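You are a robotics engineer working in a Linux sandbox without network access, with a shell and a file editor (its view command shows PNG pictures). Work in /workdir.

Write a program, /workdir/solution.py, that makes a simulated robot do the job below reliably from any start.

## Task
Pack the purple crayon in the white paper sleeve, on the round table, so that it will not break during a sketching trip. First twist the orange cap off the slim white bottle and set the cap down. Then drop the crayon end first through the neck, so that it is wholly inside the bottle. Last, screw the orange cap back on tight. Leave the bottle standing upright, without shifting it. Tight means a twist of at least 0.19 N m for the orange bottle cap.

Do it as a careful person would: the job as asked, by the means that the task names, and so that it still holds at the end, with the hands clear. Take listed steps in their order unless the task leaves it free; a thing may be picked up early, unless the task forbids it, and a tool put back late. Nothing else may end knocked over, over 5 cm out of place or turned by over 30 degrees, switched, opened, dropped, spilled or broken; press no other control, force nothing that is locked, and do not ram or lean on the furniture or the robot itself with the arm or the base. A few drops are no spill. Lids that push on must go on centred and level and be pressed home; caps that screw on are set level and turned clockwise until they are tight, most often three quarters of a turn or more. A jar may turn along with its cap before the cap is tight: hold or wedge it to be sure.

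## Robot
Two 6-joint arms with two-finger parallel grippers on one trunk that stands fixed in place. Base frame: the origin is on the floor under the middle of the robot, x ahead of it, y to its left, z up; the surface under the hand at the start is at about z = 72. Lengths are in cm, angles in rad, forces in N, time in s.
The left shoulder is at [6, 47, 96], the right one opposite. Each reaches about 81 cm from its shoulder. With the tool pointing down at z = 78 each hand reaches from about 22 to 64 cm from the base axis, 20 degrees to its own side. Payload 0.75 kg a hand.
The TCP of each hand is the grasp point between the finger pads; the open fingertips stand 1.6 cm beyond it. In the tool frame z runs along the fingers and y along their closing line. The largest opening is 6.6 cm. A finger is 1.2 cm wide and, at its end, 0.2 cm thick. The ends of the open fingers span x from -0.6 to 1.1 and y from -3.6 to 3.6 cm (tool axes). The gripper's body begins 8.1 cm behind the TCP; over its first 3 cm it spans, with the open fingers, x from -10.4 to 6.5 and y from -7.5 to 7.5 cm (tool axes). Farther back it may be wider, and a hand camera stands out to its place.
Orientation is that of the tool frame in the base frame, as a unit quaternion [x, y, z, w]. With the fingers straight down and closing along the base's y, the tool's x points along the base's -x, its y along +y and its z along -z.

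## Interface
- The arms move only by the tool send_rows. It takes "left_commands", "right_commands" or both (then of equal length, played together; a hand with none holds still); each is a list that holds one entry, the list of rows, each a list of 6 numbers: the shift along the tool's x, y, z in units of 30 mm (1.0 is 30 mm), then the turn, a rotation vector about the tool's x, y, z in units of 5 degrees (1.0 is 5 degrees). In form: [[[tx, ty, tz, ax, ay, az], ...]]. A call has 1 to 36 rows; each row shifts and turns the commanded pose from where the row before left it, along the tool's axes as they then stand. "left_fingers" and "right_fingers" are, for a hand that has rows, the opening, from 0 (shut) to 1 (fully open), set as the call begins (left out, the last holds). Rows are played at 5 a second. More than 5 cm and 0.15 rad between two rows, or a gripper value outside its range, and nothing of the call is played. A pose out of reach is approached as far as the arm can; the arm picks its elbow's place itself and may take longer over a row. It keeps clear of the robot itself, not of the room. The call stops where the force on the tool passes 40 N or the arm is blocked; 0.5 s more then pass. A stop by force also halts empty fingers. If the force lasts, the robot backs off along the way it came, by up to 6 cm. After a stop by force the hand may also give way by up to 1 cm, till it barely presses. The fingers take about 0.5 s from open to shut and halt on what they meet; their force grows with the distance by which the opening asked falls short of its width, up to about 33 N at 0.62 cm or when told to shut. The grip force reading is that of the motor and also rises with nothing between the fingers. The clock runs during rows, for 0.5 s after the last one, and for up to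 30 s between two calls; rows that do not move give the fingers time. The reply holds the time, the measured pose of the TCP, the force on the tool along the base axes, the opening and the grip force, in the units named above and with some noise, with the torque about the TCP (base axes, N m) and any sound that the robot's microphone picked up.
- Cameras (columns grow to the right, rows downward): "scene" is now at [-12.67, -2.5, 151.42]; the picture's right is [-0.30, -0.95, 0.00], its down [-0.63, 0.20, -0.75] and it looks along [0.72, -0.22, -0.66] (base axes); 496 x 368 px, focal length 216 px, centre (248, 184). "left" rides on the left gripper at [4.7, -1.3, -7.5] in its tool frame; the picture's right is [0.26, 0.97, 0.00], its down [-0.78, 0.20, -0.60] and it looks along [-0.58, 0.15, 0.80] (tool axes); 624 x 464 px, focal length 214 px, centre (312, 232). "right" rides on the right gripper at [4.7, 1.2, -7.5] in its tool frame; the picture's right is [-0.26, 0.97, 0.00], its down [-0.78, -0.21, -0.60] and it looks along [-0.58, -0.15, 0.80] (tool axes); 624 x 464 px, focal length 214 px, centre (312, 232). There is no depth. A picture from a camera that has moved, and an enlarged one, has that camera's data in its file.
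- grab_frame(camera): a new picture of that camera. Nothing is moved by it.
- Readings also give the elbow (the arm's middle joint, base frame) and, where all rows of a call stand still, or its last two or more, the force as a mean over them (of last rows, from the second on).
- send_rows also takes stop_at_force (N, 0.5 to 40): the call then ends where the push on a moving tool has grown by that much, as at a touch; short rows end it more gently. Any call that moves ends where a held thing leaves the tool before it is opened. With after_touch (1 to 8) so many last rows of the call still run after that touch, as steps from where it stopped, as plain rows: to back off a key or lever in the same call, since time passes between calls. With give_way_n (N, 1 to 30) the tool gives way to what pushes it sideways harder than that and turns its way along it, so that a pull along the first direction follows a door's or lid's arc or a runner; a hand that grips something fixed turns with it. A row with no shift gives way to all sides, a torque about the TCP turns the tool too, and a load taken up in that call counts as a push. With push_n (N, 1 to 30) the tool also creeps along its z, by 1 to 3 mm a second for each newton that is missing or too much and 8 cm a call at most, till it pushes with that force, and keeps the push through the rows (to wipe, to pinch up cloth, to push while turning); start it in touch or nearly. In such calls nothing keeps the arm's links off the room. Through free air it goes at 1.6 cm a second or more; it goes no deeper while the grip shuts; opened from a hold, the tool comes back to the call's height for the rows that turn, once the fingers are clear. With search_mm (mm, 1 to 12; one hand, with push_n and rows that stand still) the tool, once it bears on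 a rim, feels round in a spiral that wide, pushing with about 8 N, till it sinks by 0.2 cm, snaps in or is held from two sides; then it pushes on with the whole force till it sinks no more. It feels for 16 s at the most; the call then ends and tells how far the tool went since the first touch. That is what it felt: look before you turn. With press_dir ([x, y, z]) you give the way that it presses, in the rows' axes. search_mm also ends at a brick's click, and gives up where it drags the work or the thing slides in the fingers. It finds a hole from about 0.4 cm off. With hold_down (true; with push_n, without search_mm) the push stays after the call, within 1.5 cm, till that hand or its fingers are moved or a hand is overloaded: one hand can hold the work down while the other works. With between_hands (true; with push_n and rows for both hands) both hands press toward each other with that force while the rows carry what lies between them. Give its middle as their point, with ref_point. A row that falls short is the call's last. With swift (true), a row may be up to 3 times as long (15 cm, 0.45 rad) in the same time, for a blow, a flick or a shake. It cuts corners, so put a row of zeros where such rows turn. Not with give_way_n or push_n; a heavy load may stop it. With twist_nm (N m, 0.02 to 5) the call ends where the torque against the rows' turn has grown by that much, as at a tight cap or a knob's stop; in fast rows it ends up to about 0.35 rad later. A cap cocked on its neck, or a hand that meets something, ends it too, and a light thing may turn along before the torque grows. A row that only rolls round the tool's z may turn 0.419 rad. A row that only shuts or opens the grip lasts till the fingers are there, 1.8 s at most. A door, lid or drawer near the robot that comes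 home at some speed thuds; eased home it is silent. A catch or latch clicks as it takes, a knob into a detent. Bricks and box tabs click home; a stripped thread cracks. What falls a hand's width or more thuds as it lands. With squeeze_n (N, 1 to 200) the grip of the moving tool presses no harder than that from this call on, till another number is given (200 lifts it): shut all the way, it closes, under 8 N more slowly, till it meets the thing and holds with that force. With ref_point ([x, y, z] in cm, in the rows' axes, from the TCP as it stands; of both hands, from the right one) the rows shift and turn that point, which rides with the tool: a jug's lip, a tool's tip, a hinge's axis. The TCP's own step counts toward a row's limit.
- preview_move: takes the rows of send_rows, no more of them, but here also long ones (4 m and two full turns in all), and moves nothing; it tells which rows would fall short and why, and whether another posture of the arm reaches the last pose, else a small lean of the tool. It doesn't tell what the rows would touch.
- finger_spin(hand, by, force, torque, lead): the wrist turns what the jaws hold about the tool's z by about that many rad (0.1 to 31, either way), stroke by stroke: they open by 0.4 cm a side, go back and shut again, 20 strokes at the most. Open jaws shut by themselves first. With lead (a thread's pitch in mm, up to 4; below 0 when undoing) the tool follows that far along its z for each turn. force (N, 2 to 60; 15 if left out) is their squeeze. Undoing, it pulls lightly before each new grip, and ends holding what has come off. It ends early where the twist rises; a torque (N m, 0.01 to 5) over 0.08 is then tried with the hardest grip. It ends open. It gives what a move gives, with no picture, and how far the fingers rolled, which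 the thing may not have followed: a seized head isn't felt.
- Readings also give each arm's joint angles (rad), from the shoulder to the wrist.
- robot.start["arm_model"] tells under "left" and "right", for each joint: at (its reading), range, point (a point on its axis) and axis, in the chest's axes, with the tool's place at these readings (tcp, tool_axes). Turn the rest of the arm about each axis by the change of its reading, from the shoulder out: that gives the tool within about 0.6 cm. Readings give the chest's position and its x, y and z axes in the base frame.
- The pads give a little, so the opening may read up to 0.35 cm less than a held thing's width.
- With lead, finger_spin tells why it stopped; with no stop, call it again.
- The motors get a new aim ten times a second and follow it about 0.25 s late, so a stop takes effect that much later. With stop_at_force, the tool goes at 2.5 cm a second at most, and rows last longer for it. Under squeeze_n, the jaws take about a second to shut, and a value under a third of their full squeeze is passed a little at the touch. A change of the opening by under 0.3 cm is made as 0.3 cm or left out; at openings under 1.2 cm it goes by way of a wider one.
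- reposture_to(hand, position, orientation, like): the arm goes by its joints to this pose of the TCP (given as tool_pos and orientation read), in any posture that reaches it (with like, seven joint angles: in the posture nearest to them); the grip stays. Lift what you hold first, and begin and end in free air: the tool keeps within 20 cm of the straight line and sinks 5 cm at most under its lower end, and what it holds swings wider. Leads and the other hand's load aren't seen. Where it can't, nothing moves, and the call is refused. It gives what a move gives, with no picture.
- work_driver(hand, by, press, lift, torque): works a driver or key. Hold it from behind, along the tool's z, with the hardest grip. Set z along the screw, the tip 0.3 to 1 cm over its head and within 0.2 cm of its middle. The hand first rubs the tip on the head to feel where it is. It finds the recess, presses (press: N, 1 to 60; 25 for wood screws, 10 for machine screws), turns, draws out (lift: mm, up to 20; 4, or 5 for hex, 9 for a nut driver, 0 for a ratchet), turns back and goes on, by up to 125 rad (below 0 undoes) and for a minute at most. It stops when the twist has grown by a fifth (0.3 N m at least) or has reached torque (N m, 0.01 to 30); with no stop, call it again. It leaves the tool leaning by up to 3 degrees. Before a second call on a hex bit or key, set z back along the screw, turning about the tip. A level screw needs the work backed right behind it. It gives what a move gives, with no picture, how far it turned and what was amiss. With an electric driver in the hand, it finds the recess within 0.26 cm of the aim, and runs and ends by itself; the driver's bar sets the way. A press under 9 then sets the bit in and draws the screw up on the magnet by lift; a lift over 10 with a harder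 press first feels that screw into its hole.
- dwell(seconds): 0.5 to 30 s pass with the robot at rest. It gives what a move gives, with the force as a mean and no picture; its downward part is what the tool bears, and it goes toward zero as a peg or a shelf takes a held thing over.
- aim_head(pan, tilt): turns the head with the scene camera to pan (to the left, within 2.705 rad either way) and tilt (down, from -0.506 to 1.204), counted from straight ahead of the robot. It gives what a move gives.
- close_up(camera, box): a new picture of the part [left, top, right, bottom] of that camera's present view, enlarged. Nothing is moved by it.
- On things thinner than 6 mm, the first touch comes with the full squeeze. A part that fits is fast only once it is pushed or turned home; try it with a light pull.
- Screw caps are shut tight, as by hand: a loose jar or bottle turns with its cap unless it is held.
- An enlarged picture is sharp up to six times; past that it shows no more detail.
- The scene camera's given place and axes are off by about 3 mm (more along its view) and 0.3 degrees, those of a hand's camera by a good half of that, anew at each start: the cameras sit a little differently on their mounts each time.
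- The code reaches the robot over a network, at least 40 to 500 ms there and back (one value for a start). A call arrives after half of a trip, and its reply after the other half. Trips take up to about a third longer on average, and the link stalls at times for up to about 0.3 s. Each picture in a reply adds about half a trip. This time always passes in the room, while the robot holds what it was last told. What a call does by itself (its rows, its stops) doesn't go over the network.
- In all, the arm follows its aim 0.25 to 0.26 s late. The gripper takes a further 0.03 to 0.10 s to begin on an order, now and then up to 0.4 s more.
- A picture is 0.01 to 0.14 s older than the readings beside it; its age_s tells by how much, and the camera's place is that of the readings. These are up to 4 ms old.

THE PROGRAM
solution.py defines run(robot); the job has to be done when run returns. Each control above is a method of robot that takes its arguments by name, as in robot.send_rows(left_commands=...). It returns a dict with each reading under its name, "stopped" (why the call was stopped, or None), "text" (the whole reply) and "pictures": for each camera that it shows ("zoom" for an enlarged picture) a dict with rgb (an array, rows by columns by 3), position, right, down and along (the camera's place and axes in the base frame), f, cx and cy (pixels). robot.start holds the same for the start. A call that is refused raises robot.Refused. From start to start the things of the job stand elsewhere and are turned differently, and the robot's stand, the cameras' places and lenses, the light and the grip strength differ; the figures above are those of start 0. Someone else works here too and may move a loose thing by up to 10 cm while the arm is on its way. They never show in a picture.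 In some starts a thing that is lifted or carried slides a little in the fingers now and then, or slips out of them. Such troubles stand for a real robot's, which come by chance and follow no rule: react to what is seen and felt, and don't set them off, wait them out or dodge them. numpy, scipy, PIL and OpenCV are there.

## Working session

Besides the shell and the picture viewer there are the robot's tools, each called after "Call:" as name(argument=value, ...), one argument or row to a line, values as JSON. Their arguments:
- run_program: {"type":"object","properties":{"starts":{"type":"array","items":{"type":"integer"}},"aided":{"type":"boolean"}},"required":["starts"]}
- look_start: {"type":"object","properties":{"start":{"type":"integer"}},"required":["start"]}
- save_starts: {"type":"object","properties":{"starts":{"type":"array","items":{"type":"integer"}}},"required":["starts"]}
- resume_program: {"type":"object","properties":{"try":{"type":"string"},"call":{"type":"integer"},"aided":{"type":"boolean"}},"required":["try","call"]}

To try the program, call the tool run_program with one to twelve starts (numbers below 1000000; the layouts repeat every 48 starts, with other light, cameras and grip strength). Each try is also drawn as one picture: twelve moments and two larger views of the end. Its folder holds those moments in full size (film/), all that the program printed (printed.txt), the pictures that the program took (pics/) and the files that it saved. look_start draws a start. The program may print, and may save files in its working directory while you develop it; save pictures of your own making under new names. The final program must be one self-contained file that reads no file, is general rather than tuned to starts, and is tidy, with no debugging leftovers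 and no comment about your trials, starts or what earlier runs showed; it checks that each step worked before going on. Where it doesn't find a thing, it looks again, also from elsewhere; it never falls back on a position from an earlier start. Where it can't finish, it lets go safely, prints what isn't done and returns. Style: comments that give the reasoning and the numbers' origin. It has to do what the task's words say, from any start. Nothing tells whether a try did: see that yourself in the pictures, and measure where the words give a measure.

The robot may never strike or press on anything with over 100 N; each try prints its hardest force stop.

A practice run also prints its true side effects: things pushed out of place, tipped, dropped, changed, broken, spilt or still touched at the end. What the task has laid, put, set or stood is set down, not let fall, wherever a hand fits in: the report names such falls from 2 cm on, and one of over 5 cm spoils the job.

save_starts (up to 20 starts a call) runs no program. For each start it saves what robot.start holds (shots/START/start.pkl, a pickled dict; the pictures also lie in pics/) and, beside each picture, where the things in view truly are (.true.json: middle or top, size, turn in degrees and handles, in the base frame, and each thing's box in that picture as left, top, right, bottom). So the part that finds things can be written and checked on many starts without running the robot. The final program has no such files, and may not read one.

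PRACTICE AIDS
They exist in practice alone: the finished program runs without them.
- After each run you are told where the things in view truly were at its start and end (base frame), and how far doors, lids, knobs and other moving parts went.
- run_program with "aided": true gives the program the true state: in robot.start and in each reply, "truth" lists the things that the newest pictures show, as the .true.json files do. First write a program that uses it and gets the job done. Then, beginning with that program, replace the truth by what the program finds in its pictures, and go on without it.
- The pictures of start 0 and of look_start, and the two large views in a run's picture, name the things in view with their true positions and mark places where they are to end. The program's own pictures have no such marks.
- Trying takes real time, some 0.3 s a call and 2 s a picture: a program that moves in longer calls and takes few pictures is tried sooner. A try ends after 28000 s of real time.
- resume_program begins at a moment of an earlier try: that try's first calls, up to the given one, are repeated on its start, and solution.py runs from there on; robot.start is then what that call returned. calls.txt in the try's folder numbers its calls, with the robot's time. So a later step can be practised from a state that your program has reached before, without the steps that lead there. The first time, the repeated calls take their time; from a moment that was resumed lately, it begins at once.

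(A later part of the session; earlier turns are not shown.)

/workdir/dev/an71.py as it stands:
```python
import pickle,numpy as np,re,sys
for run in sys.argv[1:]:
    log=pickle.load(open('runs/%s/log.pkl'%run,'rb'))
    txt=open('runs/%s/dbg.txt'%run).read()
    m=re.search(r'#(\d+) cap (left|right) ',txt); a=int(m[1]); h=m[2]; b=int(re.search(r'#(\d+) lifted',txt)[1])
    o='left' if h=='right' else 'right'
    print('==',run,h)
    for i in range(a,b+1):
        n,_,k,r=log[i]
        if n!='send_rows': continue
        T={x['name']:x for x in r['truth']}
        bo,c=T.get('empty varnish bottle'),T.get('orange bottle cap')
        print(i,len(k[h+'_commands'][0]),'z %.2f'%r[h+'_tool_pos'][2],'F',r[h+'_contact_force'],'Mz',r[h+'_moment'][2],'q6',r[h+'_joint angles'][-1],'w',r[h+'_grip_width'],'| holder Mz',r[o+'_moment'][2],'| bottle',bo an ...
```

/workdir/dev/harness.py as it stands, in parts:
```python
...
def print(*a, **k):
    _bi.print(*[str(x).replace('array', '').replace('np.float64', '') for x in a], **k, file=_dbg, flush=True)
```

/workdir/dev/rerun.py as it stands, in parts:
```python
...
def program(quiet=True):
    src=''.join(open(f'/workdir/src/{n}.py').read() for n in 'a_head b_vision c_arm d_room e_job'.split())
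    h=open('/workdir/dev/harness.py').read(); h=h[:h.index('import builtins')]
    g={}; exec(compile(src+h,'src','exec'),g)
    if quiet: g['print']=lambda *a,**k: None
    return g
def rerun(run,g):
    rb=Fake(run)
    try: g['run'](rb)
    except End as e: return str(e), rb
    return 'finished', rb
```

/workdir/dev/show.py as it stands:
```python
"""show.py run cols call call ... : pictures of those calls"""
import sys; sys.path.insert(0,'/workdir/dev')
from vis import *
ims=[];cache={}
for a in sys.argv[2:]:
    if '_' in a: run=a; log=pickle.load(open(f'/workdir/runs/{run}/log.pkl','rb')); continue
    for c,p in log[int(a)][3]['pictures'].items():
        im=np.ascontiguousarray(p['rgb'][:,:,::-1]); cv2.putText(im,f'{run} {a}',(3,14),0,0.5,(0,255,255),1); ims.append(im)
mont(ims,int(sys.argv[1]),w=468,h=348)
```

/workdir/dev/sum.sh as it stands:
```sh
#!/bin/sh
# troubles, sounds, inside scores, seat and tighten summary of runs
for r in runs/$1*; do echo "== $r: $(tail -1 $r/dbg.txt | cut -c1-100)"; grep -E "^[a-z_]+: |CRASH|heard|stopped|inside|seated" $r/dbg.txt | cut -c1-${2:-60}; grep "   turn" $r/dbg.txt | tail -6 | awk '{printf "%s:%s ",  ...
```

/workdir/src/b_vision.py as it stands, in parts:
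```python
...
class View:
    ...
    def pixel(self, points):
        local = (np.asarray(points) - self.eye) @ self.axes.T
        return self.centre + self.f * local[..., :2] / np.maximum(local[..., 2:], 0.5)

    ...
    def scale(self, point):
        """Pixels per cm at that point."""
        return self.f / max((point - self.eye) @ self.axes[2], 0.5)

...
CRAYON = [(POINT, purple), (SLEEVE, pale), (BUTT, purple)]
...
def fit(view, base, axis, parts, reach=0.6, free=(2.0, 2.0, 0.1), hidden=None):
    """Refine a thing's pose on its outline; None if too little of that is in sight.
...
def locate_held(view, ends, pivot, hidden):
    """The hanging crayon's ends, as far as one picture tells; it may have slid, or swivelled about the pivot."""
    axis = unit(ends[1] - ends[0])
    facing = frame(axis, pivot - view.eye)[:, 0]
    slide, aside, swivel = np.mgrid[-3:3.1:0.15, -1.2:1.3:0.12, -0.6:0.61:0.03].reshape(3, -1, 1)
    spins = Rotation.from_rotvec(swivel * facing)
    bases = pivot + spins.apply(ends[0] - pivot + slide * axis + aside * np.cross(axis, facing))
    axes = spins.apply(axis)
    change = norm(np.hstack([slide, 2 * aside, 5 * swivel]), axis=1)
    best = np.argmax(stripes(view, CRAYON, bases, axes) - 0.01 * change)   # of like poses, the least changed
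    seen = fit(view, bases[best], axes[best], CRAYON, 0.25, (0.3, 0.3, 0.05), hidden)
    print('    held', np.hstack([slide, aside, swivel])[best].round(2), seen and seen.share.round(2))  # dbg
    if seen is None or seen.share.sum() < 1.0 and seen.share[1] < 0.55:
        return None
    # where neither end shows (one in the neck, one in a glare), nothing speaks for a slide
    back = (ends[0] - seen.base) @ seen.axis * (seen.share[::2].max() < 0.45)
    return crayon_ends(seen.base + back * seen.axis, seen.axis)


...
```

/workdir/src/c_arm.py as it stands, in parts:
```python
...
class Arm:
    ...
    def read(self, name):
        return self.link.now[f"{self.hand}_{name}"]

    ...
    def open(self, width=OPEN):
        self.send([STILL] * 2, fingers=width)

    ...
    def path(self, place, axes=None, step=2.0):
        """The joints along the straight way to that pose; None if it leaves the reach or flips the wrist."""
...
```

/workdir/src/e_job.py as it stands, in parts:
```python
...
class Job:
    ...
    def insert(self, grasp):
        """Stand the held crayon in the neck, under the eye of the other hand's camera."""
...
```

```bash
cd /workdir && for r in 064_start1508 064_start161; do echo "=== $r"; grep -B22 -A8 "not to be seen over" runs/$r/dbg.txt | cut -c1-210; done
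```

```text
=== 064_start1508
   refused [ 1.    0.53  1.73 -0.29  0.58 -2.42] [ 0.5  -0.12  2.02 -1.75 -0.36  1.64]
   refused [ 1.    0.53  1.73 -0.29  0.58 -2.42] [ 0.75  0.2   1.87 -1.02  0.11 -0.39]
   refused [ 0.88  0.37  1.8  -0.66  0.34 -1.4 ] [ 0.75  0.2   1.87 -1.02  0.11 -0.39]
  travel left [-1.27  0.53  1.2   0.77  0.99 -0.82] stops 2 1.3 [4. 4. 4. 4. 4.]
  watch (([ 0.02, -0.15, -0.18]), ([0.77, 0.73]))
    held [0.15 0.   0.  ] [0.67 0.69 0.86]
  travel left [-0.58  0.6   1.1  -0.81  1.03  0.81] stops 2 1.4 [4. 4. 4. 4. 4.]
  watch (([ 0.09, -0.05, -0.13]), ([1.  , 0.73]))
    held [0.   0.   0.03] [0.96 1.   0.88]
  in hand [[4.83, 0.0, 3.27], [-3.65, 0.0, -0.29]] -> [[4.64, -0.14, 3.29], [-3.82, -0.01, -0.34]] mid [ 0.17 -0.08  9.4 ] lean [-1.6 -0. ]
   truth [('empty ', [49.2, -11.6, 79.5], 91.0, 0), ('orange', [55.5, -26.5, 73.2], 65.0, 0), ('crayon', [49.4, -11.6, 96.4], -152.0, 91)]
    settle right [ 0.03 -0.01 -0.09] [-0.07 -0.23 -0.06]
  watch (([ 0.09, -0.06, -0.13]), ([1.  , 0.76]))
    held [-0.15  0.    0.  ] [0.95 0.98 0.8 ]
  travel left [-1.27  0.53  1.2   0.77  0.99 -0.82] stops 2 1.2 [4.  4.  3.7 4.  4. ]
  watch (([ 0.08, -0.18, -0.31]), ([0.96, 0.85]))
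    held [-0.15  0.    0.03] [0.91 0.86 1.  ]
  in hand [[4.64, -0.14, 3.29], [-3.82, -0.01, -0.34]] -> [[4.64, -0.16, 3.33], [-3.74, -0.04, -0.3]] mid [ 0.06 -0.    5.69] lean [-0.3 -0.1]
   truth [('empty ', [49.2, -11.6, 79.5], 91.0, 0), ('orange', [55.5, -26.5, 73.2], 65.0, 0), ('crayon', [49.3, -11.6, 92.7], -75.0, 90)]
    sink [ 0.01  0.05 -0.21] [-5.3, -4.4, -2.2]
  watch (([ 0.12, -0.18, -0.33]), ([0.96, 0.6 ]))
    held [-0.3   0.24  0.09] [0.59 0.32 0.  ]
pack: the crayon is not to be seen over the bottle
  travel left [-0.47 -0.57  2.19 -0.02  1.46 -0.01] stops 2 1.2 [4.  4.  3.7 4.  4. ]
  travel right [ 1.    0.59  1.73 -0.34  0.51 -2.37] stops 3 1.2 [3.8 1.7 4.  4.  4. ]
   refused [ 0.54  0.25  1.82 -1.44 -0.33  1.33] [ 1.    0.59  1.73 -0.34  0.51 -2.37]
   refused [ 0.54  0.25  1.82 -1.44 -0.33  1.33] [ 0.77  0.42  1.78 -0.89  0.09 -0.52]
   refused [ 0.65  0.34  1.8  -1.16 -0.12  0.4 ] [ 0.77  0.42  1.78 -0.89  0.09 -0.52]
    sink [0.16 0.12 0.43] [-5.2, -8.9, 3.4]
    sink [0.26 0.3  0.71] [-7.5, -10.2, 5.9]
  travel right [ 0.45 -0.51  2.1   0.03  1.58  0.01] stops 2 1.6 [4. 4. 4. 4. 4.]
=== 064_start161
    locate 3 (([35.83,  0.26, 72.42]), ([0.8 , 0.97, 0.75]))
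    locate 2 (([ 49.94, -11.7 ,  72.  ]), ([0.12, 0.35]))
    locate 2 (([ 43.92, -10.51,  72.  ]), ([1.  , 0.62]))
    locate 1 (([ 51.12, -24.35,  72.  ]), ([1.]))
    locate 3 (([35.81,  0.28, 72.42]), ([0.6, 1. , 0.6]))
grasp left 1.125 22 1 5.830270620509408
  travel left [-1.06  0.74  1.32  0.2   0.66  3.03] stops 2 1.6 [4. 4. 4. 4. 4.]
    locate 3 (([35.65,  0.42, 72.35]), ([1. , 1. , 0.7]))
    settle left [ 0.08 -0.03  0.27] [-0.1   0.17  0.17]
    locate 3 (([35.63,  0.44, 72.31]), ([1., 1., 1.]))
    settle left [ 0.1  -0.09  0.37] [-0.3   0.02  0.06]
    sink [-0.06 -0.18  0.33] [-5.3, 10.5, 2.0]
    sink [ 0.08 -0.4   0.61] [4.5, -9.9, 1.7]
    sink [ 0.09 -0.42  0.9 ] [3.8, -7.1, 6.2]
#114 crayon left t 128.7 pos [37.21 -2.55 73.43] F [-3.0, 6.2, 3.8] M [-0.3, -0.05, 0.01] w 0.7 21.7 q [1.065, 0.894, 0.0, 1.335, -0.251, 0.482, -2.96]
   truth [('empty ', [44.5, -10.5, 79.5], -31.0, 0), ('orange', [51.9, -24.5, 73.2], -50.0, 0), ('crayon', [38.5, -3.5, 72.4], -57.0, 21)]
  travel left [-1.11  0.64  1.34 -1.57 -0.38  1.49] stops 3 1.1 [4.  2.4 4.  4.  4. ]
   refused [-1.09  0.6   1.4  -0.78  0.12  2.36] [-1.12  0.45  1.46 -1.77 -0.39  1.7 ]
   refused [-1.09  0.6   1.4  -0.78  0.12  2.36] [-1.1   0.52  1.43 -1.28 -0.14  2.03]
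  travel right [ 0.26  0.36  1.43  0.68  1.44 -1.04] stops 2 1.6 [4. 4. 4. 4. 4.]
  watch (([-0.06, -0.03, -0.02]), ([1.  , 0.57]))
    held [-0.15 -0.36  0.21] [0.   0.14 0.79]
pack: the crayon is not to be seen over the bottle
  travel right [ 0.46 -0.48  2.06 -0.05  1.63 -0.03] stops 2 1.6 [4. 4. 4. 4. 4.]
  travel left [-1.06  0.79  1.35 -2.92 -0.66 -0.15] stops 3 1.2 [3.5 2.5 4.  4.  4. ]
   refused [-1.11  0.62  1.34 -1.58 -0.38  1.5 ] [-1.07  0.38  1.64 -2.94 -0.78 -0.13]
    sink [ 0.13 -0.3   0.72] [3.4, -6.2, 1.9]
  travel left [-0.49 -0.52  2.13  0.05  1.49  0.02] stops 2 1.0 [4. 4. 4. 4. 4.]
    locate 2 (([ 49.98, -11.71,  72.  ]), ([0.16, 0.34]))
    locate 2 (([ 43.92, -10.52,  72.  ]), ([1.  , 0.62]))
    locate 3 (([35.75, -0.1 , 72.42]), ([0.7 , 0.97, 0.8 ]))
```

```bash
cd /workdir && grep -n "^#" runs/064_start1508/dbg.txt | cut -c1-60 | sed -n 8,16p; awk '$1>=140 && $1<=162' runs/064_start1508/calls.txt | cut -c1-40 | tr '\n' ';'; echo; awk '$1>=110 && $1<=130' runs/064_start161/calls.txt | cut -c1-40 | tr '\n' ';'; grep -A14 "not to be seen over" runs/064_start161/dbg.txt | tail -4; grep -E "truth" runs/064_start161/dbg.txt | cut -c1-200 | sed -n 5,14p
```

```text
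64:#86  left t 118.5 pos [ 49.4  -11.9   81.49] F [-1.8, 2.2
90:#121 crayon right t 164.1 pos [35.22 -6.32 73.6 ] F [-4.7
140:#180 crayon right t 247.0 pos [35.45 -5.78 73.55] F [-3.
167:#205 inserted right t 279.2 pos [ 48.53 -12.83  89.57] F
186:#230 hold left t 311.6 pos [ 49.53 -11.89  81.75] F [-9.
194:#238 cap picked right t 322.2 pos [ 55.73 -26.53  73.89]
215:#256 seated 13.57 right t 345.6 pos [ 49.9  -11.54  87.4
243:#295 hold right t 406.6 pos [ 49.41 -11.95  81.38] F [-3
249:#302 carried right t 417.2 pos [ 56.2  -10.06  81.14] F 
140 190.0 s reposture_to;141 191.8 s reposture_to;142 191.9 s close_up;143 192.6 s grab_frame;144 195.4 s send_rows;145 195.6 s close_up;146 198.1 s reposture_to;147 200.9 s send_rows;148 202.5 s reposture_to;149 204.3 s reposture_to;150 205.8 s reposture_to;151 207.2 s reposture_to;152 208.4 s reposture_to;153 209.7 s reposture_to;154 210.8 s reposture_to;155 211.8 s reposture_to;156 213.7 s send_rows;157 215.8 s send_rows;158 217.4 s send_rows;159 218.9 s send_rows;160 220.4 s send_rows;161 222.8 s send_rows;162 225.5 s reposture_to;
110 120.2 s send_rows;111 122.4 s send_rows;112 124.0 s send_rows;113 125.7 s send_rows;114 128.7 s send_rows;115 128.7 s grab_frame;116 131.7 s send_rows;117 133.8 s reposture_to;118 135.0 s reposture_to;119 136.0 s reposture_to;120 137.1 s reposture_to;121 138.2 s reposture_to;122 139.1 s reposture_to;123 140.9 s reposture_to;124 140.9 s close_up;125 143.1 s reposture_to;126 145.5 s reposture_to;127 147.2 s reposture_to;128 148.4 s reposture_to;129 150.1 s send_rows;130 152.1 s send_rows;    locate 1 (([ 51.11, -24.35,  72.  ]), ([1.]))
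    locate 3 (([35.61,  0.1 , 72.42]), ([1.  , 1.  , 0.71]))
grasp right 1.225 14 1 4.335356330010915
  travel right [ 1.03  0.96  0.86 -0.27  1.49 -1.1 ] stops 3 1.2 [4. 4. 4. 4. 4.]
   truth [('empty ', [44.6, -10.5, 79.5], -31.0, 0), ('orange', [44.5, -10.5, 87.8], -37.0, 1), ('crayon', [32.9, -6.2, 72.4], -58.0, 0)]
   truth [('empty ', [44.5, -10.5, 79.5], -31.0, 0), ('orange', [51.9, -24.5, 73.2], -50.0, 0), ('crayon', [32.9, -6.2, 72.4], -58.0, 0)]
   truth [('empty ', [44.5, -10.5, 79.5], -31.0, 0), ('orange', [51.9, -24.5, 73.2], -50.0, 0), ('crayon', [38.5, -3.5, 72.4], -57.0, 21)]
   truth [('empty ', [44.5, -10.5, 79.5], -31.0, 0), ('orange', [51.9, -24.5, 73.2], -50.0, 0), ('crayon', [38.9, -3.6, 72.4], -56.0, 4)]
   truth [('empty ', [44.5, -10.5, 79.5], -31.0, 0), ('orange', [51.9, -24.5, 73.2], -50.0, 0), ('crayon', [44.9, -10.0, 96.4], 61.0, 91)]
   truth [('empty ', [44.5, -10.5, 79.5], -31.0, 0), ('orange', [51.9, -24.5, 73.2], -50.0, 0), ('crayon', [44.5, -10.4, 92.4], -69.0, 90)]
   truth [('empty ', [44.5, -10.5, 79.5], -31.0, 0), ('orange', [51.9, -24.5, 73.2], -50.0, 0), ('crayon', [44.5, -10.6, 89.7], -91.0, 90)]
   truth [('empty ', [44.5, -10.5, 79.5], -31.0, 0), ('orange', [51.9, -24.5, 73.2], -50.0, 0), ('crayon', [44.4, -10.5, 88.2], -71.0, 90)]
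   truth [('empty ', [44.6, -10.5, 79.7], -32.0, 1), ('orange', [51.9, -24.5, 73.2], -50.0, 0), ('crayon', [44.7, -10.8, 77.2], 126.0, 90)]
   truth [('empty ', [44.6, -10.5, 79.7], -32.0, 1), ('orange', [51.9, -24.6, 73.3], -49.0, 1), ('crayon', [44.8, -10.8, 77.2], 126.0, 90)]
```

```bash
cd /workdir && python dev/show.py 2 064_start1508 142 145 && cp m.png m2.png && python dev/show.py 2 064_start161 115 124; ls runs/064_start161/pics | sed -n 25,50p | tr '\n' ' '; sed -n 100,116p runs/064_start161/calls.txt | cut -c1-60
```

```text
018_zoom.json 018_zoom.png 021_zoom.json 021_zoom.png 024_zoom.json 024_zoom.png 027_zoom.json 027_zoom.png 029_zoom.json 029_zoom.png 031_zoom.json 031_zoom.png 034_zoom.json 034_zoom.png 036_zoom.json 036_zoom.png 038_zoom.json 038_zoom.png 042_zoom.json 042_zoom.png 043_zoom.json 043_zoom.png 044_scene.json 044_scene.png 047_zoom.json 047_zoom.png 100 111.5 s close_up
101 111.7 s close_up
102 111.8 s close_up
103 111.9 s close_up
104 112.0 s grab_frame
105 115.1 s reposture_to
106 115.2 s close_up
107 117.3 s send_rows
108 117.3 s close_up
109 118.7 s send_rows
110 120.2 s send_rows
111 122.4 s send_rows
112 124.0 s send_rows
113 125.7 s send_rows
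114 128.7 s send_rows
115 128.7 s grab_frame
116 131.7 s send_rows
```

View /workdir/m2.png

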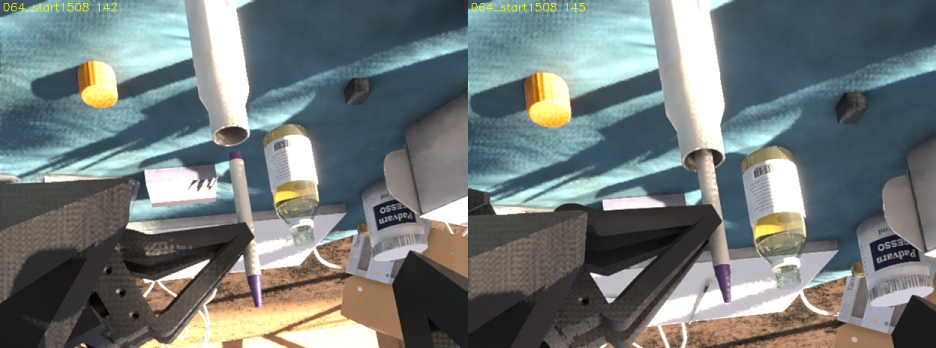

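View /workdir/m.png

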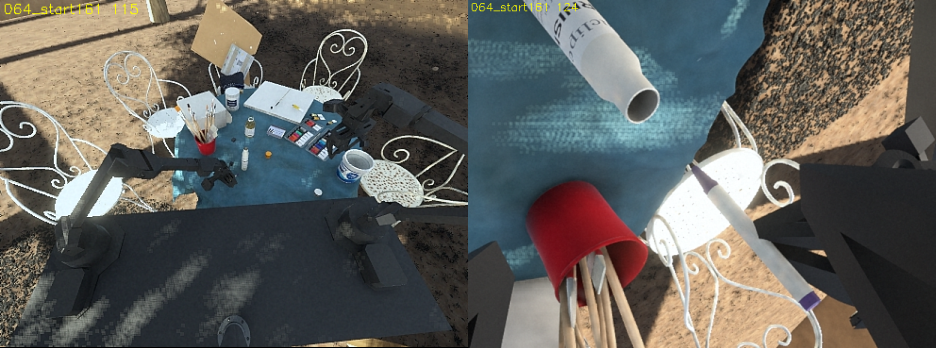

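```bash
cd /workdir && sed -n 1,60p dev/rerun.py; cat mk.sh; ls dev | tr '\n' ' '
```

```text
"""Run the present source against a logged try (replies come back in order)."""
import sys; sys.path.insert(0,'/workdir/dev')
from vis import *
class End(BaseException): pass
class Fake:
    class Refused(Exception): pass
    def __init__(s,run):
        s.all=pickle.load(open(f'/workdir/runs/{run}/log.pkl','rb')); s.start=s.all[0][3]; s.log=s.all[:1]; s.notes=[]
    def __getattr__(s,name):
        def g(**k):
            if len(s.log)>=len(s.all): raise End('log ends')
            e=s.all[len(s.log)]
            if e[0]!=name:
                if name=='reposture_to': raise s.Refused('x')
                raise End(f'diverges at {len(s.log)}: {name} vs {e[0]}')
            if name=='reposture_to' and np.abs(np.subtract(k['like'],e[2]['like'])).max()>0.08: raise s.Refused('y')
            s.log.append(e); return e[3]
        return g
def program(quiet=True):
    src=''.join(open(f'/workdir/src/{n}.py').read() for n in 'a_head b_vision c_arm d_room e_job'.split())
    h=open('/workdir/dev/harness.py').read(); h=h[:h.index('import builtins')]
    g={}; exec(compile(src+h,'src','exec'),g)
    if quiet: g['print']=lambda *a,**k: None
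    return g
def rerun(run,g):
    rb=Fake(run)
    try: g['run'](rb)
    except End as e: return str(e), rb
    return 'finished', rb
cat src/a_head.py src/b_vision.py src/c_arm.py src/d_room.py src/e_job.py dev/harness.py dev/$1.py > solution.py; python -m py_compile solution.py
allsurveys.pkl an1.py an10.py an11.py an12.py an13.py an14.py an15.py an16.py an17.py an18.py an19.py an2.py an20.py an21.py an22.py an23.py an24.py an25.py an26.py an3.py an30.py an31.py an32.py an33.py an34.py an4.py an40.py an41.py an42.py an43.py an44.py an5.py an50.py an51.py an52.py an53.py an54.py an55.py an56.py an57.py an58.py an59.py an6.py an60.py an61.py an62.py an63.py an7.py an70.py an71.py an72.py an73.py an74.py an75.py an76.py an8.py an9.py base.py blind.py body.py brief.sh cal.pkl cands.pkl drawin.py e1.py e10.py e11.py e12.py e13.py e14.py e15.py e2.py e3.py e4.py e5.py e6.py e7.py e8.py e9.py edges.py expo.py full.py harness.py kin.py kinsim.py layouts.pkl rerun.py rim.py short.py show.py slip.py sum.sh surveys.pkl vis.py weak.py 
```

```bash
cd /workdir && nproc && cat > dev/an77.py <<'EOF'
import sys, glob, os; sys.path.insert(0,'/workdir/dev')
os.environ['OMP_NUM_THREADS']='1'; os.environ['OPENBLAS_NUM_THREADS']='1'
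from rerun import *
from multiprocessing import Pool
def one(run):
    g=program(); out=[]; orig=g['locate_held']; box={}
    def wrap(view,ends,pivot,hidden):
        r=orig(view,ends,pivot,hidden)
        ax=g['unit'](ends[1]-ends[0])
        s2=g['fit'](view,ends[0],ax,g['CRAYON'],0.25,(0.3,0.3,0.05),hidden)
        s3=g['fit'](view,ends[0],ax,g['CRAYON'],0.5,(0.3,0.3,0.05),hidden)
        e=lambda s: None if s is None else (s.share.round(2).tolist(), None if r is None else round(float(np.abs(view.pixel(g['crayon_ends'](s.base,s.axis))-view.pixel(r)).max()/view.scale(r[0])),2))
        out.append((box.get('share'), r is not None, e(s2), e(s3)))
        return r
    g['locate_held']=wrap
    def pr(*a,**k):
        if a and a[0]=='    held': box['share']=None if a[2] is None else (a[1].tolist(), a[2].tolist())
    g['print']=pr
    msg,rb=rerun(run,g)
    return run,msg,out
if __name__=='__main__':
    runs=[os.path.basename(d) for p in sys.argv[1:] for d in sorted(glob.glob(f'/workdir/runs/{p}*'))]
    with Pool(min(os.cpu_count(),6)) as p:
        for run,msg,out in p.imap(one,runs):
            print(run,msg,len(out))
            for o in out:
                if not o[1] or sum(o[0][1])<1.5 or (o[2] and sum(o[2][0])>sum(o[0][1])+0.2): print('   ',o)
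EOF
time python dev/an77.py 064 063
```

```text
2
064_start1455 finished 5
064_start1458 finished 5
    (([-0.45, 0.12, 0.0], [0.38, 0.98, 0.0]), True, ([0.46, 0.97, 0.0], 0.21), ([0.45, 0.97, 0.0], 0.21))
064_start1497 finished 5
064_start1508 finished 10
    (([-0.3, 0.24, 0.09], [0.59, 0.32, 0.0]), False, ([1.0, 0.87, 0.0], None), ([1.0, 0.87, 0.0], None))
    (([0.15, 0.12, 0.0], [0.74, 0.7, 0.71]), True, ([0.74, 0.75, 1.0], 0.03), ([0.69, 0.74, 1.0], 0.05))
    (([-0.3, 0.24, 0.09], [0.77, 0.32, 0.0]), True, ([1.0, 0.87, 0.0], 0.56), ([1.0, 0.88, 0.0], 0.56))
064_start156 finished 5
064_start157 finished 5
064_start158 finished 5
064_start159 finished 5
064_start160 finished 5
    (([-0.15, 0.0, 0.0], [0.33, 0.97, 1.0]), True, ([0.7, 0.98, 1.0], 0.13), ([0.7, 0.99, 1.0], 0.14))
064_start161 finished 6
    (([-0.15, -0.36, 0.21], [0.0, 0.14, 0.79]), False, ([0.33, 0.31, 0.83], None), ([0.33, 0.28, 0.85], None))
063_start1444 finished 5
063_start1452 finished 5
063_start147 finished 5
    (([0.3, -0.36, 0.0], [0.61, 0.19, 0.29]), True, ([0.53, 0.26, 0.14], 0.46), ([0.56, 0.18, 0.14], 0.35))
    (([1.65, -0.12, 0.0], [0.0, 0.68, 0.08]), True, ([0.21, 0.99, 0.0], 0.02), ([0.19, 0.94, 0.0], 0.02))
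063_start149 finished 5
063_start150 finished 5
063_start151 finished 5
063_start152 finished 5
063_start153 finished 5
    (([0.45, 0.12, -0.03], [0.6, 0.5, 0.7]), True, ([0.6, 0.55, 0.88], 0.04), ([0.67, 0.48, 0.33], 0.09))
    (([0.0, 0.0, 0.0], [0.0, 0.8, 0.59]), True, ([0.0, 0.8, 0.59], 0.0), ([0.0, 0.86, 0.5], 0.0))
063_start154 finished 5
063_start1633 finished 5
    (([-0.15, 0.0, 0.0], [0.95, 0.81, 0.33]), True, ([0.84, 0.83, 0.67], 0.16), ([0.65, 0.83, 0.89], 0.18))
real	1m17.089s
user	2m24.423s
sys	0m6.102s
```

```bash
cd /workdir && python - <<'EOF'
p='src/b_vision.py'
s=open(p).read()
old="""    seen = fit(view, bases[best], axes[best], CRAYON, 0.25, (0.3, 0.3, 0.05), hidden)
"""
new="""    poses = (bases[best], axes[best]), (ends[0], axis)   # the old pose too, as white behind it misleads the stripes
    fits = [fit(view, *pose, CRAYON, 0.25, (0.3, 0.3, 0.05), hidden) for pose in poses]
    seen = max(filter(None, fits), key=lambda seen: seen.share.sum(), default=None)
"""
assert old in s
open(p,'w').write(s.replace(old,new))
EOF
time python dev/an77.py 064_start1508 064_start161 063_start147 061; ls runs | grep -E "^0[45]" | cut -c1-3 | uniq | tr '\n' ' '; cat dev/slip.py dev/rim.py dev/blind.py | head -70
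```

```text
064_start1508 diverges at 146: grab_frame vs reposture_to 5
064_start161 finished 6
    (([-0.15, -0.36, 0.21], [0.33, 0.31, 0.83]), True, ([0.33, 0.31, 0.83], 0.0), ([0.33, 0.28, 0.85], 0.01))
063_start147 finished 5
    (([0.3, -0.36, 0.0], [0.61, 0.19, 0.29]), True, ([0.53, 0.26, 0.14], 0.46), ([0.56, 0.18, 0.14], 0.35))
    (([1.65, -0.12, 0.0], [0.21, 0.99, 0.0]), True, ([0.21, 0.99, 0.0], 0.03), ([0.19, 0.94, 0.0], 0.02))
061_start122 finished 5
061_start123 finished 5
061_start124 finished 5
061_start125 finished 5
061_start126 finished 5
061_start127 finished 5
061_start128 finished 5
061_start129 finished 5
061_start144 finished 5
061_start146 finished 5
040 041 042 043 044 045 046 047 048 056 057 058 059 
_mode = [None]; _fired = [0]
def _drop(arm):
    _fired[0] = 1
    print('FORCED DROP', _mode[0], arm.pose[0])
    w = arm.read('grip_width')
    arm.link('send_rows', **{arm.hand + '_commands': [[STILL] * 3], arm.hand + '_fingers': (w + 1.0) / 6.6})
    arm.link('send_rows', **{arm.hand + '_commands': [[STILL] * 6], arm.hand + '_fingers': 0.0})
    tr(arm.link, 1)
_line = Arm.line
def line(arm, *a, **k):
    _line(arm, *a, **k)
    if _fired[0] or not arm.load: return
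    z = arm.pose[0][2]; crayon = len(arm.load) == 2
    if _mode[0] == 'lift' and crayon: _drop(arm)
    if _mode[0] == 'rim' and crayon and z > 88:
        _line(arm, arm.pose[0] + np.array([0, 0.9, 0])); _drop(arm)
    if _mode[0] == 'neck' and crayon and z > 88: _drop(arm)
    if _mode[0] == 'capoff' and not crayon and z > 92: _drop(arm)
    if _mode[0] == 'capon' and not crayon and z < 82 and _job[0].packed: _drop(arm)
Arm.line = line
_job = [None]; _init = Job.__init__
def init(self, robot):
    _init(self, robot); _job[0] = self
    x = truth(robot.start)['empty varnish bottle']['centre']
    _mode[0] = {(34.9, -19.3): 'lift', (39.0, -15.7): 'rim', (42.6, -4.4): 'neck', (36.3, -7.4): 'capoff', (38.5, -16.3): 'capon'}[tuple(x[:2])]
Job.__init__ = init
_run = run
def run(robot):
    robot=Rec(robot)
    try: _run(robot)
    finally: robot.save()

_up = Job.upright; _n = [0]
def _upright(self, arm, grasp, yaw, goal):
    h = goal[2] - self.foot[2] - RIM
    if abs(h - 1.2) < 0.01 and _n[0] < 2: goal = goal + 0  # hover unchanged
    if abs(h + 1.3) < 0.01 and _n[0] < 2:
        off = np.array([[0.0, 1.0, 0], [1.0, 0, 0]])[_n[0]]; _n[0] += 1
        arm.settle(*_up(self, arm, grasp, yaw, goal + off + 2.5 * UP)); goal = goal + off
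    return _up(self, arm, grasp, yaw, goal)
Job.upright = _upright
_run = run
def run(robot):
    robot=Rec(robot)
    try: _run(robot)
    finally: robot.save()

_init = Scene.__init__
def _i(self, link):
    _init(self, link); self.dazzled = True
Scene.__init__ = _i
_run = run
def run(robot):
    robot=Rec(robot)
    try: _run(robot)
    finally: robot.save()
real	0m53.874s
user	1m35.597s
sys	0m3.709s
```

```bash
cd /workdir && sh mk.sh full && echo built
```

```text
built
```

Call:
run_program(
  starts=[162,163,164,165,166,167,168,169,170,171],
  aided=true,
)

```text
start 162: the program ran to its end; ended at 351 s after 256 calls; force stops 0; side effects: none; picture: runs/065_start162/film.png
truly, at the start (base frame, cm): empty varnish bottle middle [56.4, -24.7, 79.5], turned 24.0 degrees; crayon middle [50.2, 5.9, 72.4], turned 136.0 degrees; orange bottle cap middle [56.4, -24.7, 86.6], turned 24.0 degrees; white bottle cap middle [33.5, -43.6, 73.1], turned -135.0 degrees
truly, at the end (base frame, cm): empty varnish bottle middle [56.6, -24.7, 79.5], turned -7.0 degrees; crayon middle [56.4, -24.8, 77.0], turned -95.0 degrees; white bottle cap middle [33.5, -43.6, 73.1], turned -135.0 degrees; orange bottle cap middle [56.6, -24.7, 86.6], turned 73.0 degrees; water tub middle [43.3, -62.5, 78.2], turned -153.0 degrees
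truly, parts that move: charcoal box tray slides from 0 (shut) to 82 (open) mm: 0 at the start, 0 to 0 on the way, 0 at the end

start 163: the program ran to its end; ended at 255 s after 200 calls; force stops 0; side effects: none; picture: runs/065_start163/film.png
truly, at the start (base frame, cm): empty varnish bottle middle [36.3, -16.1, 79.5], turned 129.0 degrees; crayon middle [45.2, 4.0, 72.4], turned -52.0 degrees; orange bottle cap middle [36.3, -16.1, 86.6], turned 129.0 degrees; narrow white paintbrush middle [65.7, 7.6, 79.2], turned -157.0 degrees
truly, at the end (base frame, cm): empty varnish bottle middle [36.3, -16.2, 79.5], turned 129.0 degrees; crayon middle [36.3, -16.0, 77.0], turned -65.0 degrees; orange bottle cap middle [36.3, -16.2, 86.6], turned -141.0 degrees; white bottle cap middle [33.5, -43.6, 73.1], turned -135.0 degrees; water tub middle [43.3, -62.5, 78.2], turned -153.0 degrees

start 164: the program ran to its end; ended at 381 s after 267 calls; force stops 0; side effects: none; picture: runs/065_start164/film.png
truly, at the start (base frame, cm): empty varnish bottle middle [55.9, -9.8, 79.5], turned 86.0 degrees; crayon middle [36.1, -5.4, 72.4], turned -148.0 degrees; orange bottle cap middle [55.9, -9.8, 86.6], turned 86.0 degrees; white bottle cap middle [33.5, -43.6, 73.1], turned -135.0 degrees; narrow white paintbrush middle [65.7, 7.6, 79.2], turned -157.0 degrees
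truly, at the end (base frame, cm): empty varnish bottle middle [56.2, -9.6, 79.5], turned 89.0 degrees; crayon middle [56.1, -9.9, 77.0], turned -95.0 degrees; white bottle cap middle [33.5, -43.6, 73.1], turned -135.0 degrees; water tub middle [43.3, -62.5, 78.2], turned -153.0 degrees

start 165: the program ran to its end; ended at 351 s after 259 calls; force stops 0; side effects: none; picture: runs/065_start165/film.png
truly, at the start (base frame, cm): empty varnish bottle middle [47.9, -16.8, 79.5], turned 144.0 degrees; crayon middle [56.6, -4.6, 72.4], turned -154.0 degrees; orange bottle cap middle [47.9, -16.8, 86.6], turned 144.0 degrees; narrow white paintbrush middle [62.2, 11.1, 79.2], turned -157.0 degrees; black round paintbrush middle [67.0, 8.5, 84.4], turned -153.0 degrees; capped round paintbrush middle [68.4, 10.0, 85.7], turned -147.0 degrees; white bottle cap middle [30.0, -40.0, 73.1], turned -135.0 degrees; wide white paintbrush middle [65.2, 11.2, 79.3], turned -138.0 degrees
truly, at the end (base frame, cm): empty varnish bottle middle [47.8, -16.6, 79.5], turned 157.0 degrees; crayon middle [47.6, -16.5, 77.0], turned 17.0 degrees; white bottle cap middle [30.0, -40.0, 73.1], turned -135.0 degrees; orange bottle cap middle [47.8, -16.6, 86.6], turned -116.0 degrees; water tub middle [39.7, -59.0, 78.2], turned -153.0 degrees
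truly, parts that move: charcoal box tray slides from 0 (shut) to 82 (open) mm: 0 at the start, 0 to 0 on the way, 0 at the end

start 166: the program ran to its end; ended at 341 s after 281 calls; force stops 0; side effects: none; picture: runs/065_start166/film.png
truly, at the start (base frame, cm): empty varnish bottle middle [33.7, -10.5, 79.5], turned -160.0 degrees; crayon middle [43.7, -0.8, 72.4], turned 30.0 degrees; orange bottle cap middle [33.7, -10.5, 86.6], turned -160.0 degrees; white bottle cap middle [30.0, -40.0, 73.1], turned -135.0 degrees; narrow white paintbrush middle [62.2, 11.1, 79.2], turned -157.0 degrees
truly, at the end (base frame, cm): empty varnish bottle middle [33.7, -10.2, 79.5], turned -165.0 degrees; crayon middle [33.7, -10.3, 77.0], turned 93.0 degrees; white bottle cap middle [30.0, -40.0, 73.1], turned -135.0 degrees; orange bottle cap middle [33.7, -10.2, 86.6], turned -88.0 degrees; water tub middle [39.7, -59.0, 78.2], turned -153.0 degrees; paint tube middle [54.6, -48.5, 72.7], turned 130.0 degrees
truly, parts that move: charcoal box tray slides from 0 (shut) to 82 (open) mm: 0 at the start, 0 to 0 on the way, 0 at the end

start 167: the program ran to its end; ended at 340 s after 242 calls; force stops 0; side effects: none; picture: runs/065_start167/film.png
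truly, at the start (base frame, cm): empty varnish bottle middle [56.6, -12.5, 79.5], turned 24.0 degrees; crayon middle [38.1, 7.1, 72.4], turned -179.0 degrees; orange bottle cap middle [56.6, -12.5, 86.6], turned 24.0 degrees; white bottle cap middle [30.0, -40.0, 73.1], turned -135.0 degrees; narrow white paintbrush middle [62.2, 11.1, 79.2], turned -157.0 degrees; black round paintbrush middle [67.0, 8.5, 84.4], turned -153.0 degrees; wide orange flat paintbrush middle [65.4, 18.1, 83.9], turned -107.0 degrees
truly, at the end (base frame, cm): empty varnish bottle middle [56.7, -12.5, 79.5], turned 24.0 degrees; crayon middle [56.7, -12.5, 77.0], turned 142.0 degrees; white bottle cap middle [30.0, -40.0, 73.1], turned -135.0 degrees; water tub middle [39.7, -59.0, 78.2], turned -153.0 degrees; orange bottle cap middle [56.7, -12.5, 86.6], turned 111.0 degrees
truly, parts that move: charcoal box tray slides from 0 (shut) to 82 (open) mm: 0 at the start, 0 to 0 on the way, 0 at the end

start 168: the program ran to its end; ended at 352 s after 246 calls; force stops 0; side effects: none; picture: runs/065_start168/film.png
truly, at the start (base frame, cm): empty varnish bottle middle [43.7, -20.8, 79.5], turned 170.0 degrees; crayon middle [42.6, 10.4, 72.4], turned 154.0 degrees; orange bottle cap middle [43.7, -20.8, 86.6], turned 170.0 degrees; white bottle cap middle [30.0, -40.0, 73.1], turned -135.0 degrees; narrow white paintbrush middle [62.2, 11.1, 79.2], turned -157.0 degrees; black round paintbrush middle [67.0, 8.5, 84.4], turned -153.0 degrees; capped round paintbrush middle [68.4, 10.0, 85.7], turned -147.0 degrees; wide white paintbrush middle [65.2, 11.2, 79.3], turned -138.0 degrees
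truly, at the end (base frame, cm): empty varnish bottle middle [43.9, -20.6, 79.5], turned 179.0 degrees; crayon middle [43.9, -20.6, 77.0], turned 42.0 degrees; white bottle cap middle [30.0, -40.0, 73.1], turned -135.0 degrees; orange bottle cap middle [43.9, -20.6, 86.6], turned -89.0 degrees; water tub middle [39.8, -59.0, 78.2], turned -153.0 degrees; paint tube middle [54.6, -48.5, 72.7], turned 130.0 degrees
truly, parts that move: charcoal box tray slides from 0 (shut) to 82 (open) mm: 0 at the start, 0 to 0 on the way, 0 at the end

start 169: the program ran to its end; ended at 414 s after 258 calls; force stops 0; side effects: none; picture: runs/065_start169/film.png
truly, at the start (base frame, cm): empty varnish bottle middle [40.7, -22.3, 79.5], turned 52.0 degrees; crayon middle [44.1, -4.0, 72.4], turned 51.0 degrees; orange bottle cap middle [40.7, -22.3, 86.6], turned 52.0 degrees; narrow white paintbrush middle [58.6, 7.6, 79.2], turned -157.0 degrees; black round paintbrush middle [63.5, 4.9, 84.4], turned -153.0 degrees; capped round paintbrush middle [64.9, 6.4, 85.7], turned -147.0 degrees; wide orange flat paintbrush middle [61.9, 14.6, 83.9], turned -107.0 degrees; wide white paintbrush middle [61.6, 7.6, 79.3], turned -138.0 degrees; fine round paintbrush middle [63.8, 6.0, 83.2], turned -130.0 degrees; brown round paintbrush middle [64.2, 6.4, 82.8], turned -130.0 degrees; dark flat paintbrush middle [63.4, 13.2, 83.5], turned -115.0 degrees; orange round paintbrush middle [65.0, 8.5, 84.0], turned -142.0 degrees; small dark flat paintbrush middle [62.9, 12.4, 81.7], turned -114.0 degrees; medium flat paintbrush middle [63.7, 11.4, 82.1], turned -99.0 degrees; red brush pot middle [59.7, 9.0, 77.0], turned -135.0 degrees; white bottle cap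 middle [26.4, -43.6, 73.1], turned -135.0 degrees
truly, at the end (base frame, cm): empty varnish bottle middle [40.7, -22.2, 79.5], turned 60.0 degrees; crayon middle [40.6, -22.2, 76.9], turned 144.0 degrees; orange bottle cap middle [40.7, -22.2, 86.6], turned 156.0 degrees; white bottle cap middle [26.4, -43.6, 73.1], turned -135.0 degrees; water tub middle [36.2, -62.5, 78.2], turned -153.0 degrees; paint tube middle [51.1, -52.1, 72.7], turned 130.0 degrees; paint tube middle [52.6, -53.8, 72.7], turned 130.0 degrees
truly, parts that move: charcoal box tray slides from 0 (shut) to 82 (open) mm: 0 at the start, 0 to 0 on the way, 0 at the end

start 170: the program ran to its end; ended at 330 s after 255 calls; force stops 0; side effects: none; picture: runs/065_start170/film.png
truly, at the start (base frame, cm): empty varnish bottle middle [50.2, -17.0, 79.5], turned 134.0 degrees; crayon middle [36.4, -11.0, 72.4], turned 130.0 degrees; orange bottle cap middle [50.2, -17.0, 86.6], turned 134.0 degrees; narrow white paintbrush middle [62.2, 4.0, 79.2], turned -157.0 degrees; wide orange flat paintbrush middle [65.4, 11.1, 83.9], turned -107.0 degrees; black round paintbrush middle [67.0, 1.4, 84.4], turned -153.0 degrees; capped round paintbrush middle [68.4, 2.9, 85.7], turned -147.0 degrees; wide white paintbrush middle [65.2, 4.1, 79.3], turned -138.0 degrees; fine round paintbrush middle [67.3, 2.5, 83.2], turned -130.0 degrees
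truly, at the end (base frame, cm): empty varnish bottle middle [50.5, -16.7, 79.5], turned 131.0 degrees; crayon middle [50.4, -16.7, 77.0], turned -149.0 degrees; white bottle cap middle [30.0, -47.1, 73.1], turned -135.0 degrees; orange bottle cap middle [50.5, -16.7, 86.6], turned -147.0 degrees; water tub middle [39.7, -66.0, 78.2], turned -153.0 degrees

start 171: the program ran to its end; ended at 367 s after 280 calls; force stops 1, the hardest at 40 N; side effects: none; picture: runs/065_start171/film.png
truly, at the start (base frame, cm): empty varnish bottle middle [49.4, -19.2, 79.5], turned -1.0 degrees; crayon middle [52.5, 5.3, 72.4], turned -77.0 degrees; orange bottle cap middle [49.4, -19.2, 86.6], turned -1.0 degrees; white bottle cap middle [30.0, -40.0, 73.1], turned -135.0 degrees; narrow white paintbrush middle [62.2, 11.1, 79.2], turned -157.0 degrees; black round paintbrush middle [67.0, 8.5, 84.4], turned -153.0 degrees
truly, at the end (base frame, cm): empty varnish bottle middle [49.3, -19.2, 79.5], turned -3.0 degrees; crayon middle [49.3, -19.7, 77.0], turned -149.0 degrees; white bottle cap middle [30.0, -40.0, 73.1], turned -135.0 degrees; orange bottle cap middle [49.3, -19.2, 86.6], turned 64.0 degrees; water tub middle [39.7, -59.0, 78.2], turned -153.0 degrees; paint tube middle [54.6, -48.5, 72.7], turned 130.0 degrees
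truly, parts that move: charcoal box tray slides from 0 (shut) to 82 (open) mm: 0 at the start, 0 to 0 on the way, 0 at the end
```

```bash
cd /workdir && sh dev/sum.sh 065 70 | grep -v "heard: thud" | grep -vE "seated|inside" | cut -c1-200; python dev/an72.py 65;  python dev/an71.py 065_start162 2>&1 | tail -30 | cut -c1-170
```

```text
== runs/065_start162: Done.
pack: the crayon is not where it was
4.66:0.33 4.74:0.34 4.82:0.36 4.90:0.37 4.98:0.14 5.28:0.41 
== runs/065_start163: Done.
4.20:-0.04 4.50:0.23 4.58:0.26 4.66:0.33 4.74:0.37 4.82:0.48 
== runs/065_start164: Done.
3.60:0.07 3.90:0.09 4.20:0.09 4.50:0.28 4.58:0.36 4.66:0.39 
== runs/065_start165: Done.
pack: the crayon is not where it was
3.30:0.02 3.60:0.05 3.90:0.04 4.20:0.09 4.50:0.17 4.58:0.39 
== runs/065_start166: Done.
pack: the crayon is not where it was
4.50:0.27 4.58:0.30 4.66:0.30 4.74:0.37 4.82:0.37 4.90:0.53 
== runs/065_start167: Done.
3.90:0.07 4.20:0.04 4.50:0.30 4.58:0.32 4.66:0.37 4.74:0.41 
== runs/065_start168: Done.
pack: the crayon is not where it was
3.30:0.11 3.60:0.02 3.90:0.10 4.20:0.07 4.50:0.32 4.58:0.39 
== runs/065_start169: Done.
3.60:0.02 3.90:0.01 4.20:0.09 4.50:0.29 4.58:0.34 4.66:0.42 
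== runs/065_start170: Done.
4.36:0.17 4.44:0.18 4.52:0.22 4.60:0.33 4.68:0.37 4.76:0.43 
== runs/065_start171: Done.
  #32 send_rows stopped in row 6 (right hand): the force on the tool p
uncap: the right arm was stopped: stopped in row 6 (right hand): the f
3.68:0.09 3.98:0.11 4.28:0.14 4.58:0.33 4.66:0.36 4.74:0.43 
065_start162   h 13.50      ax0  1.28  0.64 ax  1.28  0.64 off -0.15  0.03 true -0.02  0.14 2 sink  0.07  0.01
065_start163   h 13.49      ax0  0.07  0.21 ax  0.14  0.14 off -0.02  0.09 true -0.14  0.14 0 sink  0.13  0.02
065_start164   h 13.64      ax0  0.92  0.67 ax  0.95  0.39 off -0.13  0.06 true -0.09  0.20 2 sink  0.09  0.00
065_start165   h 13.60      ax0 -0.82  0.58 ax -0.75  0.51 off -0.10  0.01 true -0.29  0.12 1 sink  0.08 -0.06
065_start166   h 13.65      ax0  1.18 -0.22 ax  1.18 -0.22 off -0.11  0.01 true  0.00  0.00 2 sink -0.04  0.03
065_start167   h 13.56      ax0 -0.28  0.61 ax -0.35  0.53 off -0.03  0.06 true -0.16  0.12 2 sink -0.05  0.00
065_start168   h 13.59      ax0 -0.48  0.67 ax -0.40  0.61 off -0.05  0.08 true -0.16  0.27 1 sink  0.05  0.12
065_start169   h 13.49      ax0  0.52  1.01 ax  0.52  1.01 off  0.09 -0.02 true  0.07  0.07 3 sink  0.01 -0.01
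065_start170   h 13.41      ax0 -0.42  0.59 ax -0.34  0.53 off -0.10  0.03 true -0.30  0.11 1 sink -0.02 -0.05
065_start171   h 13.56      ax0 -0.81  0.28 ax -0.81  0.28 off -0.05  0.10 true -0.23  0.19 2 sink -0.07  0.02
== 065_start162 right
74 6 z 87.89 F [2.7, 2.9, 1.7] Mz 0.03 q6 2.796 w 2.94 | holder Mz -0.05 | bottle ([47.8, -13.5, 79.7], 38.0) cap (86.8, 38.0, 1) rel 0.0 []
75 1 z 87.69 F [12.9, 10.3, 11.7] Mz 0.07 q6 2.793 w 2.94 | holder Mz -0.16 | bottle ([47.9, -13.3, 79.5], 38.0) cap (86.6, 38.0, 1) rel 0.0 []
76 5 z 87.71 F [-2.5, -1.7, 5.0] Mz -0.4 q6 2.623 w 2.94 | holder Mz 0.31 | bottle ([48.0, -13.3, 79.5], 39.0) cap (86.6, 47.0, 1) rel 8.0 []
77 5 z 87.73 F [3.7, 2.9, 7.2] Mz -0.16 q6 2.41 w 2.94 | holder Mz 0.2 | bottle ([48.0, -13.3, 79.5], 39.0) cap (86.6, 59.0, 1) rel 20.0 []
78 5 z 87.74 F [-5.4, -3.1, 5.5] Mz -0.12 q6 2.201 w 2.94 | holder Mz 0.15 | bottle ([48.0, -13.3, 79.5], 39.0) cap (86.6, 71.0, 1) rel 32.0 []
79 1 z 87.86 F [-19.9, -14.8, 0.1] Mz -0.1 q6 2.199 w 2.94 | holder Mz 0.03 | bottle ([47.8, -13.5, 79.6], 38.0) cap (86.7, 71.0, 1) rel 33.0 []
81 2 z 87.92 F [-14.3, -11.0, -3.7] Mz -0.05 q6 2.199 w 4.51 | holder Mz 0.06 | bottle ([47.8, -13.5, 79.6], 38.0) cap (86.7, 71.0, 1) rel 33.0 []
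82 4 z 87.99 F [-9.1, -7.1, -1.8] Mz 0.01 q6 2.796 w 4.51 | holder Mz 0.05 | bottle ([47.8, -13.5, 79.6], 38.0) cap (86.7, 71.0, 1) rel 33.0 []
83 6 z 88.00 F [-6.1, -4.9, -0.4] Mz 0.02 q6 2.798 w 2.97 | holder Mz 0.05 | bottle ([47.8, -13.5, 79.6], 38.0) cap (86.7, 70.0, 1) rel 32.0 []
84 25 z 88.55 F [-0.8, -1.4, 1.0] Mz -0.01 q6 -2.796 w 2.97 | holder Mz 0.05 | bottle ([47.8, -13.4, 79.5], 38.0) cap (87.3, 31.0, 1) rel 353.0 []
86 7 z 89.59 F [2.2, 1.8, -1.2] Mz 0.02 q6 -2.796 w 2.97 | holder Mz 0.03 | bottle ([47.8, -13.4, 79.5], 38.0) cap (88.3, 31.0, 1) rel 353.0 []
```

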